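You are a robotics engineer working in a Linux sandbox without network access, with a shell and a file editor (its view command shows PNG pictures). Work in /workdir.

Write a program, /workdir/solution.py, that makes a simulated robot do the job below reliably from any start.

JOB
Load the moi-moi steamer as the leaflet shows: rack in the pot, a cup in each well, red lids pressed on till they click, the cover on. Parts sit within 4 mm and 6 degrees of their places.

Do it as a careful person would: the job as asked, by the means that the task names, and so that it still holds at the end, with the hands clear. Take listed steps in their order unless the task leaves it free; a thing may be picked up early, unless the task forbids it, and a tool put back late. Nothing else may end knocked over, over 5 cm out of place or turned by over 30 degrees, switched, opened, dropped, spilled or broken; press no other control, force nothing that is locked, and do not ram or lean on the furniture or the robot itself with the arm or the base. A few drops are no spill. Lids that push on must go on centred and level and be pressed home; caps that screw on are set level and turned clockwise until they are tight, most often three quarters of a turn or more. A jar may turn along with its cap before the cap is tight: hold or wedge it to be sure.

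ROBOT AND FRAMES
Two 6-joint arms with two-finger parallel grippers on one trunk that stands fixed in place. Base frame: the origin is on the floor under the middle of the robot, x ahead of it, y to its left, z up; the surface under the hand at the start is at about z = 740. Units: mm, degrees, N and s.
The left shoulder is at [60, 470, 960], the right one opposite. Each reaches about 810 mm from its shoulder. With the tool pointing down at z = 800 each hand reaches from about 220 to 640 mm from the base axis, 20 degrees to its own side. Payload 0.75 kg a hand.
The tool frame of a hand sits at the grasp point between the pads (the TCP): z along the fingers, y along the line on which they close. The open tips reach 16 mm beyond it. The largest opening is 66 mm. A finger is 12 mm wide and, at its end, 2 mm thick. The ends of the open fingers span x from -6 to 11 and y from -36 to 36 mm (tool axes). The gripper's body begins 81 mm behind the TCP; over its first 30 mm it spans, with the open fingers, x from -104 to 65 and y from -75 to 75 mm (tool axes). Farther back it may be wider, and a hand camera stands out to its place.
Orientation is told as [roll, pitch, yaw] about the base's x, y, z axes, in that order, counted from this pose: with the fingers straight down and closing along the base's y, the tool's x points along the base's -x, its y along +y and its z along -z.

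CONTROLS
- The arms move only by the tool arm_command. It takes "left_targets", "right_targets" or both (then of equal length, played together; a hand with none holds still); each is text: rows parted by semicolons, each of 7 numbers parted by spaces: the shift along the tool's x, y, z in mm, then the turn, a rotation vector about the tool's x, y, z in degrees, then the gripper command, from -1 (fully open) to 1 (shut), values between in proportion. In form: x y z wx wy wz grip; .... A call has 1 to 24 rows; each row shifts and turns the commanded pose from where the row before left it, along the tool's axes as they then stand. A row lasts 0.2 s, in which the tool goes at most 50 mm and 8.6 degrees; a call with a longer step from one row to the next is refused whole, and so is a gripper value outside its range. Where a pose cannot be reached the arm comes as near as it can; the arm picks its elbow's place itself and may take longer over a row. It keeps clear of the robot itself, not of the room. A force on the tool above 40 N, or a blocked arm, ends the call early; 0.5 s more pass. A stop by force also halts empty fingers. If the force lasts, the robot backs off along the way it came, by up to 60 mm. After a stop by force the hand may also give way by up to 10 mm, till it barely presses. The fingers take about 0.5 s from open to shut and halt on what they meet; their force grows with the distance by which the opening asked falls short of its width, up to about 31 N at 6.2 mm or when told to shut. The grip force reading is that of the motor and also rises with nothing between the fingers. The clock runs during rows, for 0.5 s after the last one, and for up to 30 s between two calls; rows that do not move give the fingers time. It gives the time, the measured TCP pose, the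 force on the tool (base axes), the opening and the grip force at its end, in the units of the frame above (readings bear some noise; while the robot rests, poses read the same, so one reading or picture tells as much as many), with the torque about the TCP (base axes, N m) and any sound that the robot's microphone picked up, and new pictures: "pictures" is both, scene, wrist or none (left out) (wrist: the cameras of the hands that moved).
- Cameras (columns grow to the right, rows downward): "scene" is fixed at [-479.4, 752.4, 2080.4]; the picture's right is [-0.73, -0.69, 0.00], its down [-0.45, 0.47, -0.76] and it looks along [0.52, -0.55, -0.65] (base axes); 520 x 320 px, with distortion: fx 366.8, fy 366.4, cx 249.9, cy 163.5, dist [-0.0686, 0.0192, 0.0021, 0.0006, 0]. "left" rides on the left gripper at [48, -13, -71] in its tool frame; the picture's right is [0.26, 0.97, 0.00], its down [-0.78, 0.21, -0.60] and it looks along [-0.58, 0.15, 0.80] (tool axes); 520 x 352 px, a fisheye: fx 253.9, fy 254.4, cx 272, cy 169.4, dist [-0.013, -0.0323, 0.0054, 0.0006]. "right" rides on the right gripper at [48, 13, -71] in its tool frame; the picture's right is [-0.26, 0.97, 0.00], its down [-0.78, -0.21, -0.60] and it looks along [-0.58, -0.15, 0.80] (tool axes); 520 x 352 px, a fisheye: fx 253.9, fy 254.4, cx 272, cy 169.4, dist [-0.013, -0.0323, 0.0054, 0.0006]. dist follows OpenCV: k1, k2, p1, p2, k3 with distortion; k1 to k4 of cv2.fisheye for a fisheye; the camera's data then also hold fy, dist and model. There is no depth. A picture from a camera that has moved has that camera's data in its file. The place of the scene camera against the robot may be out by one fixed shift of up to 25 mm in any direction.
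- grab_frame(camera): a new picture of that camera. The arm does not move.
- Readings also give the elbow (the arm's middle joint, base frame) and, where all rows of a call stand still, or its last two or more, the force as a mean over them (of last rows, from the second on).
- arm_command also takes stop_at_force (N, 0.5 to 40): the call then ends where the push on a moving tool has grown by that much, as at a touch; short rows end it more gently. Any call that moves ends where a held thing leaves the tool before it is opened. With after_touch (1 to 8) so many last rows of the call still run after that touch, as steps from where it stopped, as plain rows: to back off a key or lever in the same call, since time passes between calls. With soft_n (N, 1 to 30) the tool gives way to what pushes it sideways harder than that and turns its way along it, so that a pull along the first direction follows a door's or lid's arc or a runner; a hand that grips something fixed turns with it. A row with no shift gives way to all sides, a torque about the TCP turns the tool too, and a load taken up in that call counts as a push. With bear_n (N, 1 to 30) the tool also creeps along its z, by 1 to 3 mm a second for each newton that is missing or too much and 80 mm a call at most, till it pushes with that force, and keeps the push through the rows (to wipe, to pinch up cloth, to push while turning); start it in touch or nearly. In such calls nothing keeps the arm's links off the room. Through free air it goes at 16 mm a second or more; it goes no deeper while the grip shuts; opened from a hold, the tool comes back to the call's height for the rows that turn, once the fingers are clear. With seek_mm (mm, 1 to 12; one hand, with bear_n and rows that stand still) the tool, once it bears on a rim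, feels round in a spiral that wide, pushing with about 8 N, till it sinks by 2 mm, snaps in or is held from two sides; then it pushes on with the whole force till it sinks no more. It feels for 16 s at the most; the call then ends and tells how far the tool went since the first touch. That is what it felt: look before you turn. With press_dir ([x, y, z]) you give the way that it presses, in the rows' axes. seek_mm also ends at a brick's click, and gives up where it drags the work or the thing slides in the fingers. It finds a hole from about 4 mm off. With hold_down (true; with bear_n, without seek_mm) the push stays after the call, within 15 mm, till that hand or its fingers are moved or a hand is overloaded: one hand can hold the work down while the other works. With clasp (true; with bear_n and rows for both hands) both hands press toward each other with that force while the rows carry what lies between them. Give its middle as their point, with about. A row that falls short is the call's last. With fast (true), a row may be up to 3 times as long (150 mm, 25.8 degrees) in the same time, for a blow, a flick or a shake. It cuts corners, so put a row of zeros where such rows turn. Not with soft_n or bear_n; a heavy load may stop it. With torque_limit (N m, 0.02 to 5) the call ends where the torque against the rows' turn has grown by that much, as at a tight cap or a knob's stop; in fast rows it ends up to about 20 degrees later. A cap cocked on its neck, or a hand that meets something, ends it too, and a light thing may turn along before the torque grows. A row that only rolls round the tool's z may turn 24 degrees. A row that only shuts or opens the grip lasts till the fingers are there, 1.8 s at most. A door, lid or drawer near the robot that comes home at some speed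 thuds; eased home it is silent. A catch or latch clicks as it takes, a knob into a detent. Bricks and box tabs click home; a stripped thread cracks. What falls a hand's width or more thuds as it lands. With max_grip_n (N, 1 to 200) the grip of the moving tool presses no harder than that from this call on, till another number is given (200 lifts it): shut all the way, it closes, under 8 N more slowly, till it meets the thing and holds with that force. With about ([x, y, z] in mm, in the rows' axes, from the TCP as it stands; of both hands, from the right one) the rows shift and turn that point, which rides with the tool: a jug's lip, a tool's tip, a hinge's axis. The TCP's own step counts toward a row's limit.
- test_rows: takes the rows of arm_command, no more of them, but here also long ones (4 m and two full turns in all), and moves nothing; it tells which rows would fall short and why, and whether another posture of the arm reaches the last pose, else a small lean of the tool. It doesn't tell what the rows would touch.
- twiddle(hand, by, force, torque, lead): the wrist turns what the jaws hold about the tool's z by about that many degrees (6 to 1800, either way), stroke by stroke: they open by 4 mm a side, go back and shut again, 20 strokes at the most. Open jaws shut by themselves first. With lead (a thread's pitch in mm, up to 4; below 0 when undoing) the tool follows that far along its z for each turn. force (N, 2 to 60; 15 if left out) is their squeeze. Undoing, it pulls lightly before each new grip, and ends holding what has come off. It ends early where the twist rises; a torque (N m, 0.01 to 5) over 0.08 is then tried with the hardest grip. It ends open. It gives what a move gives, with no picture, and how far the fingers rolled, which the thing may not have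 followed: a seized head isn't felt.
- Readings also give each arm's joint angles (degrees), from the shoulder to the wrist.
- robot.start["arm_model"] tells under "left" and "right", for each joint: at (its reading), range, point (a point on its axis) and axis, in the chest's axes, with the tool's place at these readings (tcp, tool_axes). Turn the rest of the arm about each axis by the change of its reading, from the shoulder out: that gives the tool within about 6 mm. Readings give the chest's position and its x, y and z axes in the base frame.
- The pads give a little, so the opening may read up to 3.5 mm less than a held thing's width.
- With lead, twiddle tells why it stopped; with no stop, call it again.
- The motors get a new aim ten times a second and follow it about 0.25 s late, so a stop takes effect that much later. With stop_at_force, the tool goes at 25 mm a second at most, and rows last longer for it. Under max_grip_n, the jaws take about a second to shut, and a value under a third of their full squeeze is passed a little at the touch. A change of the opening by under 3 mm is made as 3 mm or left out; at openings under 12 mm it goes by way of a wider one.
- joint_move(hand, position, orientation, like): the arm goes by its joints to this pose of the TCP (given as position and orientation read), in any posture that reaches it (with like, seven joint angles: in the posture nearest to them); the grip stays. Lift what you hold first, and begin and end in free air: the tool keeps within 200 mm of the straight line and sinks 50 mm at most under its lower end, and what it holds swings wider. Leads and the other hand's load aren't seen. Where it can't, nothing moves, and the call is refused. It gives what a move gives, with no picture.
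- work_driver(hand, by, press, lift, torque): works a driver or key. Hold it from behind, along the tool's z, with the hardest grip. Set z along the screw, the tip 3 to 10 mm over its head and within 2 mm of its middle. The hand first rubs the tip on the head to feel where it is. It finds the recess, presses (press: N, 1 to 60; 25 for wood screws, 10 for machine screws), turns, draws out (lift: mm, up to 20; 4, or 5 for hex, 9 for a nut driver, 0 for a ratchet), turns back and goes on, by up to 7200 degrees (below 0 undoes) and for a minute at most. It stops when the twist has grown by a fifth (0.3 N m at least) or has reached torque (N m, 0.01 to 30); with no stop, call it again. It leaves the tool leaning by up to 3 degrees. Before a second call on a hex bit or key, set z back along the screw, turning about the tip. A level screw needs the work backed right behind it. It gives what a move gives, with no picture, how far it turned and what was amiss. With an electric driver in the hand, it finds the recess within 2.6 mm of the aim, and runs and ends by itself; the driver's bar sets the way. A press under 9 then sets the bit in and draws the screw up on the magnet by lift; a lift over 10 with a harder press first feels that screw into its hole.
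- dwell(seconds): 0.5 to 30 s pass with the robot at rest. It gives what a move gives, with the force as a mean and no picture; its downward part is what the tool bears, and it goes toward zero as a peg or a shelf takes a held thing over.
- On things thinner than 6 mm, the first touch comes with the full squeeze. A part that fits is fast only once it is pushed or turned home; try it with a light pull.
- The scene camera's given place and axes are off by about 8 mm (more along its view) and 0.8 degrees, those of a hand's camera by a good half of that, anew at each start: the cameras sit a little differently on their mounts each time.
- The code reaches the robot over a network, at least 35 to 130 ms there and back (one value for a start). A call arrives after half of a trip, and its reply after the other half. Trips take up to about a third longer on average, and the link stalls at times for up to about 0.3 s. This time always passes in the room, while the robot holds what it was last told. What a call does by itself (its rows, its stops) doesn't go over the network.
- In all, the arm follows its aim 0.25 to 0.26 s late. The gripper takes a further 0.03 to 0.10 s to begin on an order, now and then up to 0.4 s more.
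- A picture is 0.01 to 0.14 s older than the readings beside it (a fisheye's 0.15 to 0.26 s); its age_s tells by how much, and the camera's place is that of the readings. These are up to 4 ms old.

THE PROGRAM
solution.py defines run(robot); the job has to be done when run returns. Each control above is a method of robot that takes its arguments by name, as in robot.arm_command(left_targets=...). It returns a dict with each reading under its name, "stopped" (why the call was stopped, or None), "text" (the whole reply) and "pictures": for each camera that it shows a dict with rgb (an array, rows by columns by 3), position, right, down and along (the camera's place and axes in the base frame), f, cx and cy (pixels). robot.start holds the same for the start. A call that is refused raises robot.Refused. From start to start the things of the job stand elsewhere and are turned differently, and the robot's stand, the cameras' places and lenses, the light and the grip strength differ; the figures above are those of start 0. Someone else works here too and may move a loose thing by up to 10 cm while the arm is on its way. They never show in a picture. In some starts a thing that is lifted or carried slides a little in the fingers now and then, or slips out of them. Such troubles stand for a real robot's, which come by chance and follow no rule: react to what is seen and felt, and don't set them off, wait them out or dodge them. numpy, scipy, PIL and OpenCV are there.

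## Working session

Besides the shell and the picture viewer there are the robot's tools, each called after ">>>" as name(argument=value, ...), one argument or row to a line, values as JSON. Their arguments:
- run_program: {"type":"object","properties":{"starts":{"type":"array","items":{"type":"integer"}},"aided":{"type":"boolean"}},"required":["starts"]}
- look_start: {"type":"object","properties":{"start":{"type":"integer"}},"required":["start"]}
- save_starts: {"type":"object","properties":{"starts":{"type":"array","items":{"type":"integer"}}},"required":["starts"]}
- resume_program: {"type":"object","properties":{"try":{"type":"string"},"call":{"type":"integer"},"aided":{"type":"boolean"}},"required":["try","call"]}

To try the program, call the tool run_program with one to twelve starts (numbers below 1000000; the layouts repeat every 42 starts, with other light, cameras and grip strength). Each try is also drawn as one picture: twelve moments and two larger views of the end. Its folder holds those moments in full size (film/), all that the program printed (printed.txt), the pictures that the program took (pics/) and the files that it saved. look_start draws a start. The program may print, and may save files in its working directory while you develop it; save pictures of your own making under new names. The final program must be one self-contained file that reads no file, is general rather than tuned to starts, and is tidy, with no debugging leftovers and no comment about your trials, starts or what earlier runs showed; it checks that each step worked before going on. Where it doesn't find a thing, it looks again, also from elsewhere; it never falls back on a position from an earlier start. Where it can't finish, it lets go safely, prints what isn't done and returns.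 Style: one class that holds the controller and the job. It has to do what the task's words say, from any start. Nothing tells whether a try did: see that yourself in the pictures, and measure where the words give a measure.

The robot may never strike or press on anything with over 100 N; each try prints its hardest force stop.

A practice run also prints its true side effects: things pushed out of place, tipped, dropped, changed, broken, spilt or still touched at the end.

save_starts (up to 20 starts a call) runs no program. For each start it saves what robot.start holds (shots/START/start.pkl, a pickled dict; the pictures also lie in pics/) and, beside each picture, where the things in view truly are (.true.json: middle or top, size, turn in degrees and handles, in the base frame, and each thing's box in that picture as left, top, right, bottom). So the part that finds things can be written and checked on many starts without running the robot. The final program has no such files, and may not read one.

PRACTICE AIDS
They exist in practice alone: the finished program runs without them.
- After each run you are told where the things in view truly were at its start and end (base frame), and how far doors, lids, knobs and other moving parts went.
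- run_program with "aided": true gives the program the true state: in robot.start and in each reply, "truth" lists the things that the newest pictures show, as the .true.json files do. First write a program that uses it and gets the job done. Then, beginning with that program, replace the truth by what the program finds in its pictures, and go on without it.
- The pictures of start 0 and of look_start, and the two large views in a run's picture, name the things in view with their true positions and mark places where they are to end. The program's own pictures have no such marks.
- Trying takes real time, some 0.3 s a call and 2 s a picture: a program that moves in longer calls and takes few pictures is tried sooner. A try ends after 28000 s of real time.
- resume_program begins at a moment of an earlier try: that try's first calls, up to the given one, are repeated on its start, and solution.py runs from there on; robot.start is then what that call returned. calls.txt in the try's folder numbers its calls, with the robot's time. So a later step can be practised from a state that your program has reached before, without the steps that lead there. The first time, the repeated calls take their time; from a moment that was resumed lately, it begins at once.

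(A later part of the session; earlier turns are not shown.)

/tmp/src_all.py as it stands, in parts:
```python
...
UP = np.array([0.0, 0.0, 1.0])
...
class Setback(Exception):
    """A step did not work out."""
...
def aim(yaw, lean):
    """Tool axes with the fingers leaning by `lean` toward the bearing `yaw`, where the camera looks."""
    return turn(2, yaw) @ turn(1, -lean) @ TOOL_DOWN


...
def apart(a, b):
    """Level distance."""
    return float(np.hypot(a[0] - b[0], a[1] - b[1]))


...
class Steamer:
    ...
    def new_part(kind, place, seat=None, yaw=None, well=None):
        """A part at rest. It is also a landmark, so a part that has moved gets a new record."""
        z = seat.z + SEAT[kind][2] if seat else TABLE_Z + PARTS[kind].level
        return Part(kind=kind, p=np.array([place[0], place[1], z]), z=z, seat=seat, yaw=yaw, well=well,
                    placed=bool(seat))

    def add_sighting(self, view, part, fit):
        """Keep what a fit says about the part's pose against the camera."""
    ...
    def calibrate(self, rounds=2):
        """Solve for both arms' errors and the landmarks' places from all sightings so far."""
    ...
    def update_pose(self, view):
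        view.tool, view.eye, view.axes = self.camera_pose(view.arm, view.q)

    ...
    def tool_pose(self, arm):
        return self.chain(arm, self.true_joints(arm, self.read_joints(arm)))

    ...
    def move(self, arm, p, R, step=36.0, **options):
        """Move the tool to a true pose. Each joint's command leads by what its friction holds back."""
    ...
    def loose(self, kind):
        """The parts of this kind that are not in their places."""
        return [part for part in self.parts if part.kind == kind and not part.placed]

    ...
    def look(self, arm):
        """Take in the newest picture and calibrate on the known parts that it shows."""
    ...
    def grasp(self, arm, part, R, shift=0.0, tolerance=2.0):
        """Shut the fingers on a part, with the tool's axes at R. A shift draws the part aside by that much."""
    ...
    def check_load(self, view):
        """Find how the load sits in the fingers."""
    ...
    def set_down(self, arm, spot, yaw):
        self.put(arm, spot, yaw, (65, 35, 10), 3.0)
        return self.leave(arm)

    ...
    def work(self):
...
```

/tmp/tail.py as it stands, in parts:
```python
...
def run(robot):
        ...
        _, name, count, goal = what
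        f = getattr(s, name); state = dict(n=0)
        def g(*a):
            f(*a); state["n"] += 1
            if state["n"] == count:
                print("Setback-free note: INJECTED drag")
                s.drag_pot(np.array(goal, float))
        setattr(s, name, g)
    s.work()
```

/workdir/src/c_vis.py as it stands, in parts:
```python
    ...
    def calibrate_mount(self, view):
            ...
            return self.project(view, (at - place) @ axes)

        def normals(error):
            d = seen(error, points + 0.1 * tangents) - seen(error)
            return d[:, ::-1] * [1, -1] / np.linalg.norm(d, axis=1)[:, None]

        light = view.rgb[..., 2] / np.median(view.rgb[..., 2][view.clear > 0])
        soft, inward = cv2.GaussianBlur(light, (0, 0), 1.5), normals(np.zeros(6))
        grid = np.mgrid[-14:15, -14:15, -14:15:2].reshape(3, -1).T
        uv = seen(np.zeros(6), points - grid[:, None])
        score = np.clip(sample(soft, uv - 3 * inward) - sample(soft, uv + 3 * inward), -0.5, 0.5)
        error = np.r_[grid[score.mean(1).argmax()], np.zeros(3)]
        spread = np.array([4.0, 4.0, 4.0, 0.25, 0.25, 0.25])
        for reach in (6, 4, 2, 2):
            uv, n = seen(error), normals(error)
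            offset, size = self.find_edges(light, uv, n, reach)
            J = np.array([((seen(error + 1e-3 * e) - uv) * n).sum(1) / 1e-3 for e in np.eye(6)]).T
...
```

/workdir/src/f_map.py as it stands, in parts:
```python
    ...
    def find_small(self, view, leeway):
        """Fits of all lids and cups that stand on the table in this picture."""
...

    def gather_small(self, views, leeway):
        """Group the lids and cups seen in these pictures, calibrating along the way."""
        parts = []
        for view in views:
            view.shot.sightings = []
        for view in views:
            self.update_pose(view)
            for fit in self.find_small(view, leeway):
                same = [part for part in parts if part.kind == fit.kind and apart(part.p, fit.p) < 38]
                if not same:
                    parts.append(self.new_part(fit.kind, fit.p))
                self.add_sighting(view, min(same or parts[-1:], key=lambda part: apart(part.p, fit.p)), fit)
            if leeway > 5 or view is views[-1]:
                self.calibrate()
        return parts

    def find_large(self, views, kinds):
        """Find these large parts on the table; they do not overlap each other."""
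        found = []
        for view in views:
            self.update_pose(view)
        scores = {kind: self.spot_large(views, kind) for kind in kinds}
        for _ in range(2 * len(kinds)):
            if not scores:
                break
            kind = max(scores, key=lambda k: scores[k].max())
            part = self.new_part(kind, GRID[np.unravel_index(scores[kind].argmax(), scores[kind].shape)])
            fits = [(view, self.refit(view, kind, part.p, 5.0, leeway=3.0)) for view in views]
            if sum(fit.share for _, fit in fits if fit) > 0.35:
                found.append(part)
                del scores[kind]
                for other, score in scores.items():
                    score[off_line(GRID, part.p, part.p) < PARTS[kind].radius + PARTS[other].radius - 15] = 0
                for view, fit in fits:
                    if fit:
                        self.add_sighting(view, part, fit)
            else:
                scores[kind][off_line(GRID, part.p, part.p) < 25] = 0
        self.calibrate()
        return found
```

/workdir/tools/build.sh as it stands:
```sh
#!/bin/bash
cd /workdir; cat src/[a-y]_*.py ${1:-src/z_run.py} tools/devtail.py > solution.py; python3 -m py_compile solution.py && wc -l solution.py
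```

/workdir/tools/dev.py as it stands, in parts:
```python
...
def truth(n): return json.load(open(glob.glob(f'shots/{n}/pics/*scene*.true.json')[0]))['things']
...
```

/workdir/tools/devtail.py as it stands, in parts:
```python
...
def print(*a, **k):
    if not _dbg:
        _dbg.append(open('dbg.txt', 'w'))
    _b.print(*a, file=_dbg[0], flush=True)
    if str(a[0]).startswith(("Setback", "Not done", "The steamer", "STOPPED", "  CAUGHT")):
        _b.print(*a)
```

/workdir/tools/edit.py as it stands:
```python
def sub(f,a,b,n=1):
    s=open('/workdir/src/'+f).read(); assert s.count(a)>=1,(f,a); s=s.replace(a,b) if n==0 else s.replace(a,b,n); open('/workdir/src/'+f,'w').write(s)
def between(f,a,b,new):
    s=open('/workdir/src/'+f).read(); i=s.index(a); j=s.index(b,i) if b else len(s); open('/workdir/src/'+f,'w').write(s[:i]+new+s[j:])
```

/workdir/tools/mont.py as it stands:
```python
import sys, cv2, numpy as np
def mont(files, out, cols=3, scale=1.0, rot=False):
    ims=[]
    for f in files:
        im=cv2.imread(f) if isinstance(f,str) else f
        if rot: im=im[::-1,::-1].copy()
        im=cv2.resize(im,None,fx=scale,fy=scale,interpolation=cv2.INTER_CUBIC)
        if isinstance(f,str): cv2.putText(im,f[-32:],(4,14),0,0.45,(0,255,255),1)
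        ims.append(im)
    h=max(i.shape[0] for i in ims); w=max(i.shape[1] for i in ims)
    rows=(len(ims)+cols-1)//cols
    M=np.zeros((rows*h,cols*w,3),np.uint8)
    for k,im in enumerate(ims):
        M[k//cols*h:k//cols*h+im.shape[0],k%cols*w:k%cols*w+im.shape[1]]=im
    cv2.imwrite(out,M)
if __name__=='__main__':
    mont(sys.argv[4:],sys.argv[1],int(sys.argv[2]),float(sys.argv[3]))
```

View /workdir/view/b.png

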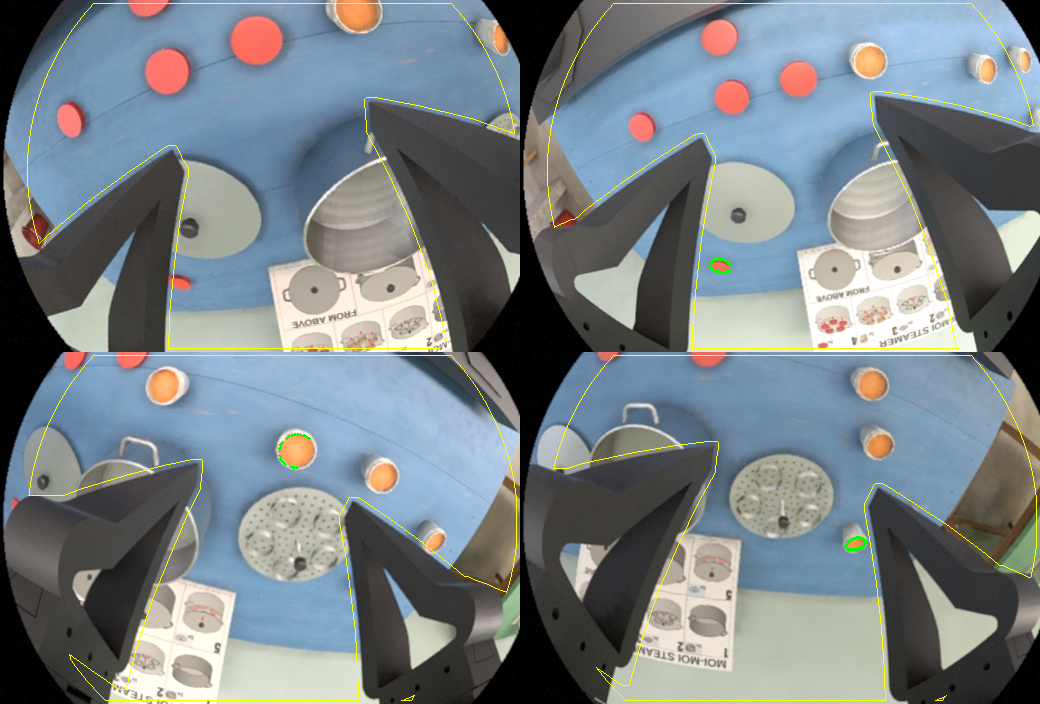

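```bash
cd /workdir && python3 - <<'EOF'
exec(open('tools/edit.py').read())
between('f_map.py','    def gather_small','    def find_large','''    def gather_small(self, views, leeway):
        """Group the lids and cups seen in these pictures, calibrating along the way.

        Of two that overlap, the one that was seen less well is a mistake.
        """
        shares = {}
        for view in views:
            view.shot.sightings = []
        for view in views:
            self.update_pose(view)
            for fit in self.find_small(view, leeway):
                same = [part for part in shares if part.kind == fit.kind and apart(part.p, fit.p) < 38]
                part = min(same or [self.new_part(fit.kind, fit.p)], key=lambda part: apart(part.p, fit.p))
                shares[part] = shares.get(part, 0.0) + fit.share
                self.add_sighting(view, part, fit)
            if leeway > 5 or view is views[-1]:
                self.calibrate()
        return [part for part in shares
                if all(shares[part] >= shares[other] for other in shares if apart(part.p, other.p) < 48)]

''')
sub('c_vis.py','np.mgrid[-14:15, -14:15, -14:15:2]','np.mgrid[-16:17, -16:17, -18:19:2]')
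EOF
grep -n "CAUGHT" runs/027_start*/dbg.txt | cut -d: -f1,2 | while IFS=: read f n; do echo "$f $(head -$n $f | grep '^fetch\|^aside' | tail -1 | cut -c1-100) | $(head -$n $f | grep 'seen' | tail -1| cut -c1-30) | $(head -$n $f | grep 'down' | tail -1)"; done; awk '/fetch lid/{c++} c==1' runs/027_start29/dbg.txt | cut -c1-110 | head -70
```

```text
runs/027_start16/dbg.txt fetch lid [ 682.76 -389.26  752.31] [266.98  10.32 814.07] right 15 10.0 510.46311473862113 |   seen [0.01 0.23 0.18] ['rack |    down [0.82 2.   7.72] [-2.2 -4.7  5.7]
runs/027_start22/dbg.txt fetch lid [371.44 -52.56 813.75] [371.93 -51.15 814.1 ] left 22 -60.0 300.11851959210577 |   seen [-0.22  0.12  0.06] ['p |    down [ 2.33 -4.25  8.11] [ 0.9 -1.3  3. ]
runs/027_start24/dbg.txt fetch cup [316.38 334.28 790.07] [383.04   7.19 809.65] left 15 -40.0 380.0301231813971 |   seen [0.06 0.1  0.08] ['pot' |    down [ 1.49 -2.39 13.08] [-2.2  4.8  4.5]
runs/027_start29/dbg.txt fetch cup [292.04 226.2  790.08] [299.57 -65.59 809.67] left 15 -50.0 245.271917490482 |   seen [ 0.29 -0.02  0.11] ['r |    down [ 2.5  -3.66 14.98] [ 1.4 -3.   2.8]
runs/027_start29/dbg.txt fetch cup [292.04 226.2  790.08] [299.57 -65.59 809.67] left 15 -50.0 245.271917490482 |   seen [ 0.2  -2.46  0.09] ['r |    down [ 1.95 -2.6  14.17] [-4.9  7.4  4.4]
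runs/027_start29/dbg.txt fetch lid [ 324.97 -200.74  751.92] [302.23 -62.94 814.26] right 15 120.0 269.4833557188332 |   seen [-0.11  0.21  0.33] ['r |    down [1.41 1.81 8.08] [-0.4  0.7  6.8]
runs/027_start29/dbg.txt fetch cover [ 557.53 -234.02  749.91] [318.51   0.93 842.02] right 15 -20.0 60.0 |   seen [0. 0. 0.] [] |    down [1.02 0.91 4.97] [ 0.2 -0.2  6.6]
runs/027_start30/dbg.txt fetch lid [ 228.17 -171.33  752.01] [295.86 -70.24 814.25] right 22 130.0 260.6425785513764 |   seen [-0.02  0.13  0.07] ['c |    down [1.31 2.29 7.21] [2.2 4.8 5.3]
runs/027_start30/dbg.txt fetch lid [ 228.17 -171.33  752.01] [295.86 -70.24 814.25] right 22 130.0 260.6425785513764 |   seen [-0.06  0.16  0.15] ['c |    down [0.53 0.44 7.19] [-0.5 -1.1  4.4]
runs/027_start31/dbg.txt fetch lid [ 389.62 -200.67  752.16] [369.4  -56.5  814.37] right 15 20.0 316.02290994727184 |   seen [-0.46 -0.42 -0.19] ['p |    down [1.13 1.79 8.49] [0.4 1.2 7.3]
fetch lid [ 324.97 -200.74  751.92] [302.23 -62.94 814.26] right 15 120.0 269.4833557188332
  aim [-0.64  0.76 -0.08] 0.89 0.1 4
  aim [-0.53  0.66 -0.15] 0.93 0.1 1
      miss [-1.89 -0.69 28.94] [-1.3 -1.6  1.7]
      miss [-1.68 -1.74 21.6 ] [-4.4 -1.5  2.6]
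      miss [-1.67 -1.73 14.27] [-4.2 -2.3  2.4]
      miss [ 0.27 -0.45  7.44] [-3.6 -2.5  3. ]
      miss [0.96 1.22 1.44] [-2.1 -2.7  2.1]
  grip [0.96 1.22 1.44] 54.6 33.1
  load [-0.26 -0.19  0.77] [-0.07 -0.09 -0.  ] 0.78 1.0 54.6
  load [-0.19  0.23  0.19] [-0.05 -0.11  0.01] 0.71 1.0 54.6
  load [0.07 0.1  0.17] [-0.06  0.2   0.  ] 0.6 0.96 54.6
  seen [-0.11  0.21  0.33] ['rack', 'cup', 'cup']
      miss [ 1.65 -0.14 29.96] [1.4 0.7 2.4]
      miss [-1.08 -0.41 20.31] [-1.  -2.   1.2]
      miss [-0.47 -1.1  13.74] [-2.3 -3.1  1.4]
      miss [-0.62 -1.56  6.63] [-2.7 -5.7  1.9]
      miss [ 0.24  0.35 -1.26] [-2.2 -3.6  1.3]
      miss [ 0.24  0.35 10.24] [-2.2 -3.6  1.3]
      miss [1.49 1.83 7.29] [-0.3  0.1  2. ]
   down [1.41 1.81 8.08] [-0.4  0.7  6.8]
  CAUGHT
  load [-0.07 -0.01  0.01] [-0.35 -0.23  0.  ] 0.71 1.0 54.6
  load [0.09 0.08 0.07] [-0.01  0.18 -0.  ] 0.58 0.98 54.6
  seen [-0.15  0.16 -0.08] ['rack', 'cup', 'cup']
      miss [ 1.28 -0.44 30.28] [0.7 1.8 2.5]
      miss [ 0.03  0.52 22.01] [ 0.9 -0.3  2.5]
      miss [-0.52 -0.16 14.9 ] [ 0.4 -0.6  2.5]
      miss [-0.97  1.14  7.4 ] [1.3 0.7 2.2]
      miss [-0.66 -1.17 -0.01] [-0.2  1.3  1.4]
    again
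      miss [-1.86  0.95 26.48] [1.2 0.  2.2]
      miss [ 1.15 -0.29 19.4 ] [-0.6  0.2  1.8]
      miss [ 1.12 -0.29 13.4 ] [-0.3  0.   1.8]
      miss [-0.39 -0.31  6.53] [1.3 1.3 2.8]
      miss [-0.51  0.49 -0.61] [1.5 1.5 2.4]
      miss [-0.51  0.49 10.89] [1.5 1.5 2.4]
      miss [ 0.03 -0.9   4.29] [-1.5 -2.5  1.2]
      miss [ 0.66 -0.94  0.08] [-1.6 -2.1  1.7]
   down [0.76 0.44 1.22] [1.5 1.4 8.4]
   press 12 [302.82 -62.35 815.18] [ 0.9  0.8 10.2]
   press 16 [303.03 -61.91 814.93] [ 0.3  0.8 16.1]
   press 19 [303.1  -61.86 814.56] [-2.2 -4.7 17.9]
HEARD snap
   press 22 [302.83 -62.31 813.64] [-1.4 -2.  22.1]
  noted [-0.34 -1.41 -0.05] 0.78 0.3
```

```bash
cd /workdir && python3 tools/events.py 027 2>&1 | grep -v "^      \|start34" | cut -c1-220; for n in 22 29 30; do grep -B4 -A6 "STOPPED" runs/027_start$n/dbg.txt | grep -v miss | cut -c1-170; echo; done
```

```text
027_start22 SLIP 260 439.1 [644.2, 492.7, 788.6] -> [646.2, 493.3, 818.7] 52.8 stopped in row 6 ( None
027_start23 189 Setback: a cup is not where it was | fetch cup [483.54 398.76 790.13] [386.57 | steps before: 8 | last:   aim [-0.6  -0.02  0.18] 0.94
027_start29 SLIP 590 974.7 [564.3, -222.2, 813.1] -> [562.9, -220.2, 894.0] 31.2 stopped in row 4 ( None
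027_start30 SLIP 290 503.5 [477.2, 546.8, 789.7] -> [479.0, 547.4, 823.5] 53.3 stopped in row 6 ( None
  grip [-1.23 -0.16 -2.42] 52.8 33.4
STOPPED stopped in row 6 (left hand): the held thing left the tool; the commanded pose is now the measured one []
Setback: a part slipped from the fingers
survey cover(595,-214) pot(332,-2) lid(341,225) cup(645,494) cup(563,609) lid(422,-166) lid(350,-227) lid(599,-482) lid(496,-391)
  seat cup [ 0.03 -2.21  1.78] 0.5 1.0 True
  seat cup [ 0.7  -1.08  0.47] 0.2 1.0 True
  seat cup [ 1.99 -0.25  0.52] 0.3 1.0 True
pot [331.92  -2.07 840.  ] 2.5 [('rack', None), ('cup', 0), ('cup', 1), ('cup', 2)] (array([ 2.19, -2.88, -0.  ]), np.float64(-0.28707256613648724))

  grip [-0.34  0.52  0.11] 31.2 32.9
  load [0.22 1.35 0.79] [ 0.28 -0.23 -0.  ] 0.31 1.0 31.2
STOPPED stopped in row 4 (right hand): the held thing left the tool; the commanded pose is now the measured one []
Setback: a part slipped from the fingers
survey cover(557,-234) pot(318,1)
pot [318.51   0.93 840.02] 13.5 [('rack', None), ('lid', 0), ('cup', 0), ('lid', 1), ('cup', 1), ('lid', 2), ('cup', 2), ('lid', 3), ('cup', 3), ('lid', 4), ('cup', 4)] (
fetch cover [ 557.53 -234.02  749.91] [318.51   0.93 842.02] right 15 -20.0 60.0
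  aim [ 0.14 -0.21 -1.64] 0.56 0.3 1
  aim [-0.13  0.02 -1.83] 0.49 0.2 1

  grip [-0.73  0.11 -0.34] 53.3 30.2
STOPPED stopped in row 6 (left hand): the held thing left the tool; the commanded pose is now the measured one []
Setback: a part slipped from the fingers
survey cover(552,-215) pot(327,-12) lid(394,360) cup(476,562) lid(536,-455) lid(362,-294) lid(228,-171) lid(332,-197)
  seat cup [ 0.18 -0.82  0.49] 0.3 1.0 True
  seat cup [-1.04  0.69  0.01] 0.2 1.0 True
  seat cup [ 0.47 -1.38  0.47] 0.5 1.0 True
  seat cup [0.17 0.51 1.11] 0.3 1.0 True
```

```bash
cd /workdir && python3 - <<'EOF'
s=open('tools/inject.py').read()
s=s.replace('''    s.work()
''','''    if what and what[0] == "wall":
        _, kind, near, goal = what
        bring = s.bring_pot
        def bring2():
            s.bring_pot = bring
            part = min(s.loose(kind), key=lambda part: apart(part.p, near))
            arm = s.arms[int(goal[1] < 0)]
            arm.load = s.grasp(arm, part, aim(180, 33), np.array([8.0, 0, 0]), 1.2)
            s.parts.remove(part)
            tool = s.tool_pose(arm)
            s.move(arm, tool.p + 30 * UP, tool.R, step=12.0, picture=True)
            s.check_load(s.look(arm))
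            s.set_down(arm, np.array([goal[0], goal[1], part.p[2]], float), 180)
            raise Setback("INJECTED wall")
        s.bring_pot = bring2
    s.work()
''')
open('tools/inject.py','w').write(s)
EOF
python3 tools/inject.py "{16:('wall','lid',(240,-104),(179,-136)),39:('wall','cup',(250,200),(196,230)),35:('drop','lid',3,'high'),37:('drop','cup',4,'high')}" && tools/build.sh /tmp/tail.py && python3 - <<'EOF'
exec(open('tools/dev.py').read())
print([(t['name'][-3:],int(t['centre'][0]),int(t['centre'][1])) for t in truth(39)])
EOF
```

```text
1618 solution.py
[('pot', 560, 52), ('ack', 578, 315), ('cup', 342, -37), ('cup', 250, 392), ('cup', 251, 220), ('cup', 488, 501), ('cup', 665, 545), ('ver', 581, -234), ('lid', 401, 286), ('lid', 279, -147), ('lid', 264, -247), ('lid', 389, -452), ('lid', 719, -417)]
```

>>> run_program(
  starts=[34,5,8,35,36,37,38,39,26,33,1012,16],
  aided=true,
)

```text
start 34: the program ran to its end; ended at 944 s after 579 calls; force stops 0; side effects: none; picture: runs/032_start34/film.png
truly, at the start (base frame, mm): steamer pot middle [552.0, 107.0, 790.0], turned 2.0 degrees; steamer rack middle [573.0, 356.0, 782.0], turned -92.0 degrees; moi-moi cup middle [252.0, 311.0, 765.0], turned 173.0 degrees; moi-moi cup middle [297.0, 152.0, 765.0], turned 47.0 degrees; moi-moi cup middle [547.0, 529.0, 765.0], turned -123.0 degrees; moi-moi cup middle [460.0, 505.0, 765.0], turned -90.0 degrees; moi-moi cup middle [379.0, 503.0, 765.0], turned 180.0 degrees; steamer cover middle [564.0, -166.0, 760.0], turned -82.0 degrees; red cup lid middle [341.0, 41.0, 746.0], turned 163.0 degrees; red cup lid middle [354.0, -266.0, 746.0], turned 7.0 degrees; red cup lid middle [375.0, -87.0, 746.0], turned 168.0 degrees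; red cup lid middle [387.0, -358.0, 746.0], turned -76.0 degrees; red cup lid middle [564.0, -343.0, 746.0], turned -180.0 degrees
truly, at the end (base frame, mm): steamer pot middle [333.0, 10.0, 790.0], turned 6.0 degrees; steamer rack middle [333.0, 10.0, 787.0], turned -138.0 degrees; moi-moi cup middle [377.0, -38.0, 785.0], turned -166.0 degrees; moi-moi cup middle [301.0, -47.0, 785.0], turned -28.0 degrees; moi-moi cup middle [327.0, 75.0, 785.0], turned 1.0 degrees; moi-moi cup middle [393.0, 35.0, 785.0], turned -166.0 degrees; steamer cover middle [334.0, 12.0, 853.0], turned -12.0 degrees; red cup lid middle [393.0, 35.0, 808.0], turned 159.0 degrees; red cup lid middle [377.0, -38.0, 808.0], turned -85.0 degrees; red cup lid middle [301.0, -47.0, 808.0], turned -58.0 degrees; red cup lid middle [327.0, 75.0, 808.0], turned -50.0 degrees; red cup lid middle [270.0, 22.0, 808.0], turned -52.0 degrees
Setback-free note: scenario None
Setback: a cup is not where it was
The steamer is loaded.

start 5: the program ran to its end; ended at 845 s after 485 calls; force stops 0; side effects: none; picture: runs/032_start5/film.png
truly, at the start (base frame, mm): steamer pot middle [550.0, 0.0, 790.0], turned 0.0 degrees; steamer rack middle [597.0, 239.0, 782.0], turned -88.0 degrees; moi-moi cup middle [346.0, 233.0, 765.0], turned 176.0 degrees; moi-moi cup middle [531.0, 404.0, 765.0], turned -89.0 degrees; moi-moi cup middle [351.0, 33.0, 765.0], turned 6.0 degrees; moi-moi cup middle [430.0, 295.0, 765.0], turned 39.0 degrees; moi-moi cup middle [611.0, 513.0, 765.0], turned -24.0 degrees; steamer cover middle [588.0, -249.0, 760.0], turned -87.0 degrees; red cup lid middle [381.0, -175.0, 746.0], turned -153.0 degrees; red cup lid middle [293.0, -409.0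, 746.0], turned -63.0 degrees; red cup lid middle [393.0, -508.0, 746.0], turned 153.0 degrees; red cup lid middle [390.0, -340.0, 746.0], turned 101.0 degrees; red cup lid middle [589.0, -454.0, 746.0], turned 34.0 degrees
truly, at the end (base frame, mm): steamer pot middle [316.0, 7.0, 790.0], turned -9.0 degrees; steamer rack middle [315.0, 7.0, 787.0], turned -153.0 degrees; moi-moi cup middle [343.0, -52.0, 785.0], turned 155.0 degrees; moi-moi cup middle [270.0, -39.0, 785.0], turned -76.0 degrees; moi-moi cup middle [379.0, 17.0, 785.0], turned 73.0 degrees; steamer cover middle [315.0, 8.0, 853.0], turned -87.0 degrees; red cup lid middle [270.0, -39.0, 808.0], turned -24.0 degrees; red cup lid middle [379.0, 17.0, 808.0], turned -1.0 degrees; red cup lid middle [325.0, 69.0, 808.0], turned -153.0 degrees; red cup lid middle [343.0, -52.0, 808.0], turned 29.0 degrees; red cup lid middle [257.0, 37.0, 808.0], turned 171.0 degrees
Setback-free note: scenario None
The steamer is loaded.

start 8: the program ran to its end; ended at 1048 s after 625 calls; force stops 0; side effects: none; picture: runs/032_start8/film.png
truly, at the start (base frame, mm): steamer pot middle [550.0, 50.0, 790.0], turned 0.0 degrees; steamer rack middle [611.0, 312.0, 782.0], turned -92.0 degrees; moi-moi cup middle [347.0, 84.0, 765.0], turned -61.0 degrees; moi-moi cup middle [315.0, 513.0, 765.0], turned 172.0 degrees; moi-moi cup middle [334.0, 209.0, 765.0], turned -30.0 degrees; moi-moi cup middle [496.0, 490.0, 765.0], turned 163.0 degrees; moi-moi cup middle [362.0, 368.0, 765.0], turned -4.0 degrees; steamer cover middle [595.0, -210.0, 760.0], turned -90.0 degrees; red cup lid middle [340.0, -26.0, 746.0], turned -30.0 degrees; red cup lid middle [599.0, -448.0, 746.0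], turned -38.0 degrees; red cup lid middle [427.0, -269.0, 746.0], turned -90.0 degrees; red cup lid middle [288.0, -133.0, 746.0], turned 123.0 degrees; red cup lid middle [261.0, -242.0, 746.0], turned 97.0 degrees
truly, at the end (base frame, mm): steamer pot middle [328.0, 12.0, 790.0], turned 7.0 degrees; steamer rack middle [329.0, 11.0, 787.0], turned -139.0 degrees; moi-moi cup middle [371.0, -36.0, 785.0], turned -61.0 degrees; moi-moi cup middle [296.0, -43.0, 785.0], turned -111.0 degrees; moi-moi cup middle [387.0, 37.0, 785.0], turned 34.0 degrees; steamer cover middle [327.0, 12.0, 853.0], turned -19.0 degrees; red cup lid middle [296.0, -43.0, 808.0], turned 95.0 degrees; red cup lid middle [266.0, 24.0, 808.0], turned 116.0 degrees; red cup lid middle [387.0, 37.0, 808.0], turned -81.0 degrees; red cup lid middle [323.0, 74.0, 808.0], turned 146.0 degrees; red cup lid middle [371.0, -36.0, 808.0], turned -26.0 degrees
Setback-free note: scenario None
  CAUGHT
The steamer is loaded.

start 35: the program ran to its end; ended at 926 s after 539 calls; force stops 0; side effects: none; picture: runs/032_start35/film.png
truly, at the start (base frame, mm): steamer pot middle [546.0, -54.0, 790.0], turned 1.0 degrees; steamer rack middle [719.0, 293.0, 782.0], turned 127.0 degrees; moi-moi cup middle [325.0, 25.0, 765.0], turned -100.0 degrees; moi-moi cup middle [331.0, 154.0, 765.0], turned -21.0 degrees; moi-moi cup middle [317.0, 242.0, 765.0], turned -20.0 degrees; moi-moi cup middle [520.0, 178.0, 765.0], turned 149.0 degrees; moi-moi cup middle [366.0, 401.0, 765.0], turned -113.0 degrees; steamer cover middle [580.0, -316.0, 760.0], turned -95.0 degrees; red cup lid middle [300.0, -307.0, 746.0], turned 0.0 degrees; red cup lid middle [317.0, -189.0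, 746.0], turned -75.0 degrees; red cup lid middle [381.0, -332.0, 746.0], turned -85.0 degrees; red cup lid middle [367.0, -537.0, 746.0], turned 138.0 degrees; red cup lid middle [626.0, -529.0, 746.0], turned -32.0 degrees
truly, at the end (base frame, mm): steamer pot middle [337.0, 4.0, 790.0], turned 4.0 degrees; steamer rack middle [338.0, 5.0, 787.0], turned 74.0 degrees; moi-moi cup middle [336.0, 70.0, 785.0], turned 55.0 degrees; moi-moi cup middle [303.0, -50.0, 785.0], turned -94.0 degrees; moi-moi cup middle [397.0, 27.0, 785.0], turned 40.0 degrees; moi-moi cup middle [378.0, -46.0, 785.0], turned 132.0 degrees; steamer cover middle [339.0, 5.0, 853.0], turned -56.0 degrees; red cup lid middle [378.0, -46.0, 808.0], turned -36.0 degrees; red cup lid middle [303.0, -50.0, 808.0], turned 85.0 degrees; red cup lid middle [397.0, 27.0, 808.0], turned -66.0 degrees; red cup lid middle [336.0, 70.0, 808.0], turned -106.0 degrees; red cup lid middle [276.0, 21.0, 808.0], turned 122.0 degrees
Setback-free note: scenario ('drop', 'lid', 3, 'high')
Setback: INJECTED drop
The steamer is loaded.

start 36: the program ran to its end; ended at 1087 s after 615 calls; force stops 0; side effects: none; picture: runs/032_start36/film.png
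truly, at the start (base frame, mm): steamer pot middle [550.0, -50.0, 790.0], turned 0.0 degrees; steamer rack middle [597.0, 216.0, 782.0], turned -86.0 degrees; moi-moi cup middle [304.0, -2.0, 765.0], turned -48.0 degrees; moi-moi cup middle [320.0, 167.0, 765.0], turned 151.0 degrees; moi-moi cup middle [291.0, 306.0, 765.0], turned 149.0 degrees; moi-moi cup middle [440.0, 347.0, 765.0], turned -12.0 degrees; moi-moi cup middle [549.0, 424.0, 765.0], turned 11.0 degrees; steamer cover middle [686.0, -448.0, 760.0], turned 19.0 degrees; red cup lid middle [511.0, -205.0, 746.0], turned -103.0 degrees; red cup lid middle [243.0, -348.0, 746.0], turned -35.0 degrees; red cup lid middle [440.0, -314.0, 746.0], turned -120.0 degrees; red cup lid middle [389.0, -583.0, 746.0], turned -17.0 degrees; red cup lid middle [365.0, -213.0, 746.0], turned 94.0 degrees
truly, at the end (base frame, mm): steamer pot middle [330.0, 14.0, 790.0], turned 3.0 degrees; steamer rack middle [330.0, 14.0, 787.0], turned -142.0 degrees; moi-moi cup middle [294.0, -39.0, 785.0], turned 120.0 degrees; moi-moi cup middle [369.0, -36.0, 785.0], turned 147.0 degrees; moi-moi cup middle [390.0, 37.0, 785.0], turned -130.0 degrees; steamer cover middle [330.0, 15.0, 853.0], turned 118.0 degrees; red cup lid middle [390.0, 37.0, 808.0], turned -143.0 degrees; red cup lid middle [327.0, 79.0, 808.0], turned -82.0 degrees; red cup lid middle [369.0, -36.0, 808.0], turned -171.0 degrees; red cup lid middle [269.0, 32.0, 808.0], turned 125.0 degrees; red cup lid middle [294.0, -39.0, 808.0], turned -84.0 degrees
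Setback-free note: scenario None
STOPPED stopped in row 3 (left hand): the held thing left the tool; the commanded pose is now the measured one []
Setback: a part slipped from the fingers
STOPPED stopped in row 6 (left hand): the held thing left the tool; the commanded pose is now the measured one []
Setback: a part slipped from the fingers
The steamer is loaded.

start 37: the program ran to its end; ended at 2476 s after 1115 calls; force stops 0; side effects: none; picture: runs/032_start37/film.png
truly, at the start (base frame, mm): steamer pot middle [539.0, 105.0, 790.0], turned -2.0 degrees; steamer rack middle [596.0, 346.0, 782.0], turned -92.0 degrees; moi-moi cup middle [747.0, 533.0, 765.0], turned -56.0 degrees; moi-moi cup middle [377.0, 490.0, 765.0], turned 137.0 degrees; moi-moi cup middle [309.0, 188.0, 765.0], turned -20.0 degrees; moi-moi cup middle [550.0, 540.0, 765.0], turned -73.0 degrees; moi-moi cup middle [364.0, 388.0, 765.0], turned 38.0 degrees; steamer cover middle [595.0, -160.0, 760.0], turned -90.0 degrees; red cup lid middle [307.0, -48.0, 746.0], turned -172.0 degrees; red cup lid middle [318.0, 75.0, 746.0], turned -29.0 degrees; red cup lid middle [326.0, -162.0, 746.0], turned -87.0 degrees; red cup lid middle [340.0, -288.0, 746.0], turned -68.0 degrees; red cup lid middle [625.0, -386.0, 746.0], turned -161.0 degrees
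truly, at the end (base frame, mm): steamer pot middle [332.0, 1.0, 790.0], turned 6.0 degrees; steamer rack middle [334.0, -4.0, 787.0], turned -139.0 degrees; moi-moi cup middle [561.0, 473.0, 765.0], turned -66.0 degrees; moi-moi cup middle [393.0, 20.0, 785.0], turned 150.0 degrees; moi-moi cup middle [301.0, -59.0, 785.0], turned -91.0 degrees; moi-moi cup middle [326.0, 53.0, 790.0], turned 11.0 degrees; moi-moi cup middle [376.0, -53.0, 785.0], turned 10.0 degrees; steamer cover middle [595.0, -160.0, 760.0], turned -90.0 degrees; red cup lid middle [401.0, -194.0, 746.0], turned 168.0 degrees; red cup lid middle [396.0, 268.0, 746.0], turned -18.0 degrees; red cup lid middle [280.0, -196.0, 746.0], turned -87.0 degrees; red cup lid middle [340.0, -288.0, 746.0], turned -68.0 degrees; red cup lid middle [625.0, -386.0, 746.0], turned -161.0 degrees
Setback-free note: scenario ('drop', 'cup', 4, 'high')
Setback: a rack is not where it was
Setback: INJECTED drop
  CAUGHT
  CAUGHT
  CAUGHT
  CAUGHT
Setback: a cup does not go into its place
  CAUGHT
  CAUGHT
  CAUGHT
  CAUGHT
Setback: a cup does not go into its place
  CAUGHT
  CAUGHT
  CAUGHT
  CAUGHT
Setback: a cup does not go into its place
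  CAUGHT
  CAUGHT
  CAUGHT
  CAUGHT
Setback: a cup does not go into its place
  CAUGHT
  CAUGHT
  CAUGHT
  CAUGHT
Setback: a cup does not go into its place
  CAUGHT
  CAUGHT
  CAUGHT
  CAUGHT
  CAUGHT
  CAUGHT
Setback: the pot is not where it was
  CAUGHT
  CAUGHT
Setback: the pot is not where it was
  CAUGHT
  CAUGHT
  CAUGHT
  CAUGHT
Setback: a cup does not go into its place
Not done: well 4 has no cup; well 5 has no cup; no lid has clicked onto cup 1; no lid has clicked onto cup 2; no lid has clicked onto cup 3; no lid has clicked onto cup 4; no lid has clicked onto cup 5; the cover is not on

start 38: the program ran to its end; ended at 945 s after 622 calls; force stops 0; side effects: none; picture: runs/032_start38/film.png
truly, at the start (base frame, mm): steamer pot middle [559.0, 47.0, 790.0], turned -5.0 degrees; steamer rack middle [558.0, 297.0, 782.0], turned -87.0 degrees; moi-moi cup middle [299.0, 75.0, 765.0], turned -104.0 degrees; moi-moi cup middle [461.0, 451.0, 765.0], turned 97.0 degrees; moi-moi cup middle [380.0, 342.0, 765.0], turned -146.0 degrees; moi-moi cup middle [626.0, 514.0, 765.0], turned -110.0 degrees; moi-moi cup middle [383.0, 478.0, 765.0], turned 86.0 degrees; steamer cover middle [595.0, -210.0, 760.0], turned -90.0 degrees; red cup lid middle [326.0, -34.0, 746.0], turned 19.0 degrees; red cup lid middle [262.0, -134.0, 746.0], turned -139.0 degrees; red cup lid middle [367.0, -184.0, 746.0], turned -176.0 degrees; red cup lid middle [401.0, -348.0, 746.0], turned -168.0 degrees; red cup lid middle [454.0, -448.0, 746.0], turned 179.0 degrees
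truly, at the end (base frame, mm): steamer pot middle [323.0, 2.0, 790.0], turned 3.0 degrees; steamer rack middle [323.0, 2.0, 787.0], turned -140.0 degrees; moi-moi cup middle [289.0, -54.0, 785.0], turned -158.0 degrees; moi-moi cup middle [383.0, 26.0, 785.0], turned 119.0 degrees; moi-moi cup middle [365.0, -47.0, 785.0], turned -176.0 degrees; steamer cover middle [324.0, 2.0, 853.0], turned -60.0 degrees; red cup lid middle [383.0, 26.0, 808.0], turned -7.0 degrees; red cup lid middle [365.0, -47.0, 808.0], turned 138.0 degrees; red cup lid middle [289.0, -54.0, 808.0], turned -34.0 degrees; red cup lid middle [318.0, 65.0, 808.0], turned -114.0 degrees; red cup lid middle [260.0, 18.0, 808.0], turned -65.0 degrees
Setback-free note: scenario None
  CAUGHT
Setback: a lid is not where it was
The steamer is loaded.

start 39: the program ran to its end; ended at 1696 s after 651 calls; force stops 0; side effects: none; picture: runs/032_start39/film.png
truly, at the start (base frame, mm): steamer pot middle [560.0, 52.0, 790.0], turned 2.0 degrees; steamer rack middle [578.0, 315.0, 782.0], turned -83.0 degrees; moi-moi cup middle [342.0, -37.0, 765.0], turned 16.0 degrees; moi-moi cup middle [250.0, 392.0, 765.0], turned 142.0 degrees; moi-moi cup middle [251.0, 220.0, 765.0], turned -84.0 degrees; moi-moi cup middle [488.0, 501.0, 765.0], turned -130.0 degrees; moi-moi cup middle [665.0, 545.0, 765.0], turned -65.0 degrees; steamer cover middle [581.0, -234.0, 760.0], turned -92.0 degrees; red cup lid middle [401.0, 286.0, 746.0], turned -180.0 degrees; red cup lid middle [279.0, -147.0, 746.0], turned 34.0 degrees; red cup lid middle [264.0, -247.0, 746.0], turned -44.0 degrees; red cup lid middle [389.0, -452.0, 746.0], turned 1.0 degrees; red cup lid middle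 [719.0, -417.0, 746.0], turned 174.0 degrees
truly, at the end (base frame, mm): steamer pot middle [317.0, 2.0, 790.0], turned 13.0 degrees; steamer rack middle [318.0, 2.0, 787.0], turned -131.0 degrees; moi-moi cup middle [293.0, -57.0, 785.0], turned -90.0 degrees; moi-moi cup middle [367.0, -41.0, 785.0], turned 91.0 degrees; moi-moi cup middle [253.0, 216.0, 765.0], turned -92.0 degrees; moi-moi cup middle [373.0, 35.0, 785.0], turned -98.0 degrees; moi-moi cup middle [304.0, 65.0, 785.0], turned 35.0 degrees; steamer cover middle [581.0, -234.0, 760.0], turned -92.0 degrees; red cup lid middle [401.0, 286.0, 746.0], turned -180.0 degrees; red cup lid middle [363.0, -312.0, 746.0], turned -10.0 degrees; red cup lid middle [264.0, -247.0, 746.0], turned -44.0 degrees; red cup lid middle [389.0, -452.0, 746.0], turned 1.0 degrees; red cup lid middle [719.0, -417.0, 746.0], turned 174.0 degrees
Setback-free note: scenario ('wall', 'cup', (250, 200), (196, 230))
STOPPED out of reach ["left hand out of reach, approached as far as the arm can: row 3 (row 3: the arm would meet the robot's body; short by 6.0 mm and 1.0 degrees)"]
Setback: the load met something
STOPPED stopped in row 6 (right hand): the held thing left the tool; the commanded pose is now the measured one []
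Setback: a part slipped from the fingers
Setback: a cup was not found
Setback: a cup was not found
Setback: a cup was not found
Setback: a cup was not found
Setback: a cup was not found
Setback: a cup was not found
Setback: a cup was not found
Setback: a cup was not found
Not done: well 5 has no cup; no lid has clicked onto cup 1; no lid has clicked onto cup 2; no lid has clicked onto cup 3; no lid has clicked onto cup 4; no lid has clicked onto cup 5; the cover is not on

start 26: the program ran to its end; ended at 988 s after 583 calls; force stops 0; side effects: none; picture: runs/032_start26/film.png
truly, at the start (base frame, mm): steamer pot middle [609.0, 41.0, 790.0], turned 0.0 degrees; steamer rack middle [589.0, 280.0, 782.0], turned 1.0 degrees; moi-moi cup middle [369.0, 389.0, 765.0], turned -152.0 degrees; moi-moi cup middle [335.0, 193.0, 765.0], turned 76.0 degrees; moi-moi cup middle [774.0, 459.0, 765.0], turned 175.0 degrees; moi-moi cup middle [475.0, 447.0, 765.0], turned -104.0 degrees; moi-moi cup middle [457.0, 539.0, 765.0], turned -158.0 degrees; steamer cover middle [645.0, -210.0, 760.0], turned -90.0 degrees; red cup lid middle [369.0, -118.0, 746.0], turned 46.0 degrees; red cup lid middle [452.0, -210.0, 746.0], turned -98.0 degrees; red cup lid middle [369.0, 10.0, 746.0], turned -78.0 degrees; red cup lid middle [419.0, -472.0, 746.0], turned 52.0 degrees; red cup lid middle [624.0, -460.0, 746.0], turned -10.0 degrees
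truly, at the end (base frame, mm): steamer pot middle [315.0, -16.0, 790.0], turned 3.0 degrees; steamer rack middle [316.0, -15.0, 787.0], turned -69.0 degrees; moi-moi cup middle [357.0, -65.0, 785.0], turned 161.0 degrees; moi-moi cup middle [281.0, -70.0, 785.0], turned -8.0 degrees; moi-moi cup middle [378.0, 7.0, 785.0], turned -103.0 degrees; steamer cover middle [318.0, -15.0, 853.0], turned -51.0 degrees; red cup lid middle [378.0, 7.0, 808.0], turned 8.0 degrees; red cup lid middle [357.0, -65.0, 808.0], turned -160.0 degrees; red cup lid middle [281.0, -70.0, 808.0], turned 43.0 degrees; red cup lid middle [314.0, 50.0, 808.0], turned 107.0 degrees; red cup lid middle [254.0, 2.0, 808.0], turned 134.0 degrees
Setback-free note: scenario None
  CAUGHT
  CAUGHT
The steamer is loaded.

start 33: the program ran to its end; ended at 1007 s after 568 calls; force stops 0; side effects: none; picture: runs/032_start33/film.png
truly, at the start (base frame, mm): steamer pot middle [612.0, -83.0, 790.0], turned 0.0 degrees; steamer rack middle [640.0, 155.0, 782.0], turned -90.0 degrees; moi-moi cup middle [378.0, 289.0, 765.0], turned -26.0 degrees; moi-moi cup middle [371.0, -62.0, 765.0], turned -21.0 degrees; moi-moi cup middle [505.0, 352.0, 765.0], turned -33.0 degrees; moi-moi cup middle [758.0, 326.0, 765.0], turned 157.0 degrees; moi-moi cup middle [596.0, 399.0, 765.0], turned 12.0 degrees; steamer cover middle [629.0, -359.0, 760.0], turned -92.0 degrees; red cup lid middle [420.0, -332.0, 746.0], turned 88.0 degrees; red cup lid middle [302.0, -379.0, 746.0], turned 18.0 degrees; red cup lid middle [670.0, -545.0, 746.0], turned -75.0 degrees; red cup lid middle [345.0, -226.0, 746.0], turned -109.0 degrees; red cup lid middle [424.0, -506.0, 746.0], turned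 107.0 degrees
truly, at the end (base frame, mm): steamer pot middle [332.0, 18.0, 790.0], turned 1.0 degrees; steamer rack middle [334.0, 16.0, 787.0], turned -144.0 degrees; moi-moi cup middle [373.0, -37.0, 785.0], turned -45.0 degrees; moi-moi cup middle [297.0, -34.0, 785.0], turned 148.0 degrees; moi-moi cup middle [396.0, 36.0, 785.0], turned 45.0 degrees; steamer cover middle [333.0, 18.0, 853.0], turned -41.0 degrees; red cup lid middle [373.0, -37.0, 808.0], turned 26.0 degrees; red cup lid middle [396.0, 36.0, 808.0], turned 78.0 degrees; red cup lid middle [273.0, 36.0, 808.0], turned 78.0 degrees; red cup lid middle [297.0, -34.0, 808.0], turned 64.0 degrees; red cup lid middle [334.0, 81.0, 808.0], turned -166.0 degrees
Setback-free note: scenario None
Setback: a rack is not where it was
STOPPED stopped in row 6 (left hand): the held thing left the tool; the commanded pose is now the measured one []
Setback: a part slipped from the fingers
  CAUGHT
The steamer is loaded.

start 1012: the program ran to its end; ended at 923 s after 589 calls; force stops 0; side effects: none; picture: runs/032_start1012/film.png
truly, at the start (base frame, mm): steamer pot middle [555.0, -3.0, 790.0], turned -4.0 degrees; steamer rack middle [593.0, 301.0, 782.0], turned -91.0 degrees; moi-moi cup middle [305.0, 2.0, 765.0], turned -124.0 degrees; moi-moi cup middle [327.0, 366.0, 765.0], turned -97.0 degrees; moi-moi cup middle [343.0, 234.0, 765.0], turned 44.0 degrees; moi-moi cup middle [490.0, 490.0, 765.0], turned 126.0 degrees; moi-moi cup middle [749.0, 494.0, 765.0], turned 16.0 degrees; steamer cover middle [544.0, -288.0, 760.0], turned -89.0 degrees; red cup lid middle [318.0, -104.0, 746.0], turned -83.0 degrees; red cup lid middle [317.0, -214.0, 746.0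], turned -95.0 degrees; red cup lid middle [217.0, -200.0, 746.0], turned 115.0 degrees; red cup lid middle [309.0, -402.0, 746.0], turned 163.0 degrees; red cup lid middle [740.0, -434.0, 746.0], turned 118.0 degrees
truly, at the end (base frame, mm): steamer pot middle [322.0, -13.0, 790.0], turned 3.0 degrees; steamer rack middle [322.0, -14.0, 787.0], turned -141.0 degrees; moi-moi cup middle [362.0, -64.0, 785.0], turned -114.0 degrees; moi-moi cup middle [382.0, 9.0, 785.0], turned -37.0 degrees; moi-moi cup middle [286.0, -68.0, 785.0], turned -40.0 degrees; steamer cover middle [322.0, -12.0, 853.0], turned -49.0 degrees; red cup lid middle [382.0, 9.0, 808.0], turned -93.0 degrees; red cup lid middle [362.0, -64.0, 808.0], turned 170.0 degrees; red cup lid middle [286.0, -68.0, 808.0], turned -174.0 degrees; red cup lid middle [319.0, 52.0, 808.0], turned -170.0 degrees; red cup lid middle [260.0, 3.0, 808.0], turned -116.0 degrees
Setback-free note: scenario None
The steamer is loaded.

start 16: the program ran to its end; ended at 968 s after 661 calls; force stops 0; side effects: none; picture: runs/032_start16/film.png
truly, at the start (base frame, mm): steamer pot middle [560.0, 72.0, 790.0], turned -1.0 degrees; steamer rack middle [590.0, 305.0, 782.0], turned -90.0 degrees; moi-moi cup middle [364.0, 263.0, 765.0], turned 159.0 degrees; moi-moi cup middle [429.0, 347.0, 765.0], turned -80.0 degrees; moi-moi cup middle [388.0, 476.0, 765.0], turned -83.0 degrees; moi-moi cup middle [660.0, 507.0, 765.0], turned 150.0 degrees; moi-moi cup middle [531.0, 551.0, 765.0], turned 64.0 degrees; steamer cover middle [567.0, -215.0, 760.0], turned -84.0 degrees; red cup lid middle [344.0, 134.0, 746.0], turned -66.0 degrees; red cup lid middle [237.0, -106.0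, 746.0], turned -105.0 degrees; red cup lid middle [386.0, -222.0, 746.0], turned 55.0 degrees; red cup lid middle [377.0, -410.0, 746.0], turned 36.0 degrees; red cup lid middle [673.0, -396.0, 746.0], turned -80.0 degrees
truly, at the end (base frame, mm): steamer pot middle [326.0, -10.0, 790.0], turned 0.0 degrees; steamer rack middle [327.0, -13.0, 787.0], turned -141.0 degrees; moi-moi cup middle [292.0, -67.0, 785.0], turned 66.0 degrees; moi-moi cup middle [367.0, -64.0, 785.0], turned -108.0 degrees; moi-moi cup middle [386.0, 9.0, 785.0], turned -61.0 degrees; moi-moi cup middle [324.0, 53.0, 785.0], turned 149.0 degrees; steamer cover middle [327.0, -10.0, 853.0], turned -54.0 degrees; red cup lid middle [386.0, 9.0, 808.0], turned -5.0 degrees; red cup lid middle [292.0, -67.0, 808.0], turned 40.0 degrees; red cup lid middle [367.0, -64.0, 808.0], turned -21.0 degrees; red cup lid middle [324.0, 53.0, 808.0], turned 105.0 degrees; red cup lid middle [266.0, 5.0, 808.0], turned 51.0 degrees
Setback-free note: scenario ('wall', 'lid', (240, -104), (179, -136))
STOPPED out of reach ["right hand out of reach, approached as far as the arm can: row 3 (row 3: the arm would meet the robot's body; short by 8.0 mm and 0.0 degrees)"]
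Setback: the arm was stopped on its way
The steamer is loaded.
```

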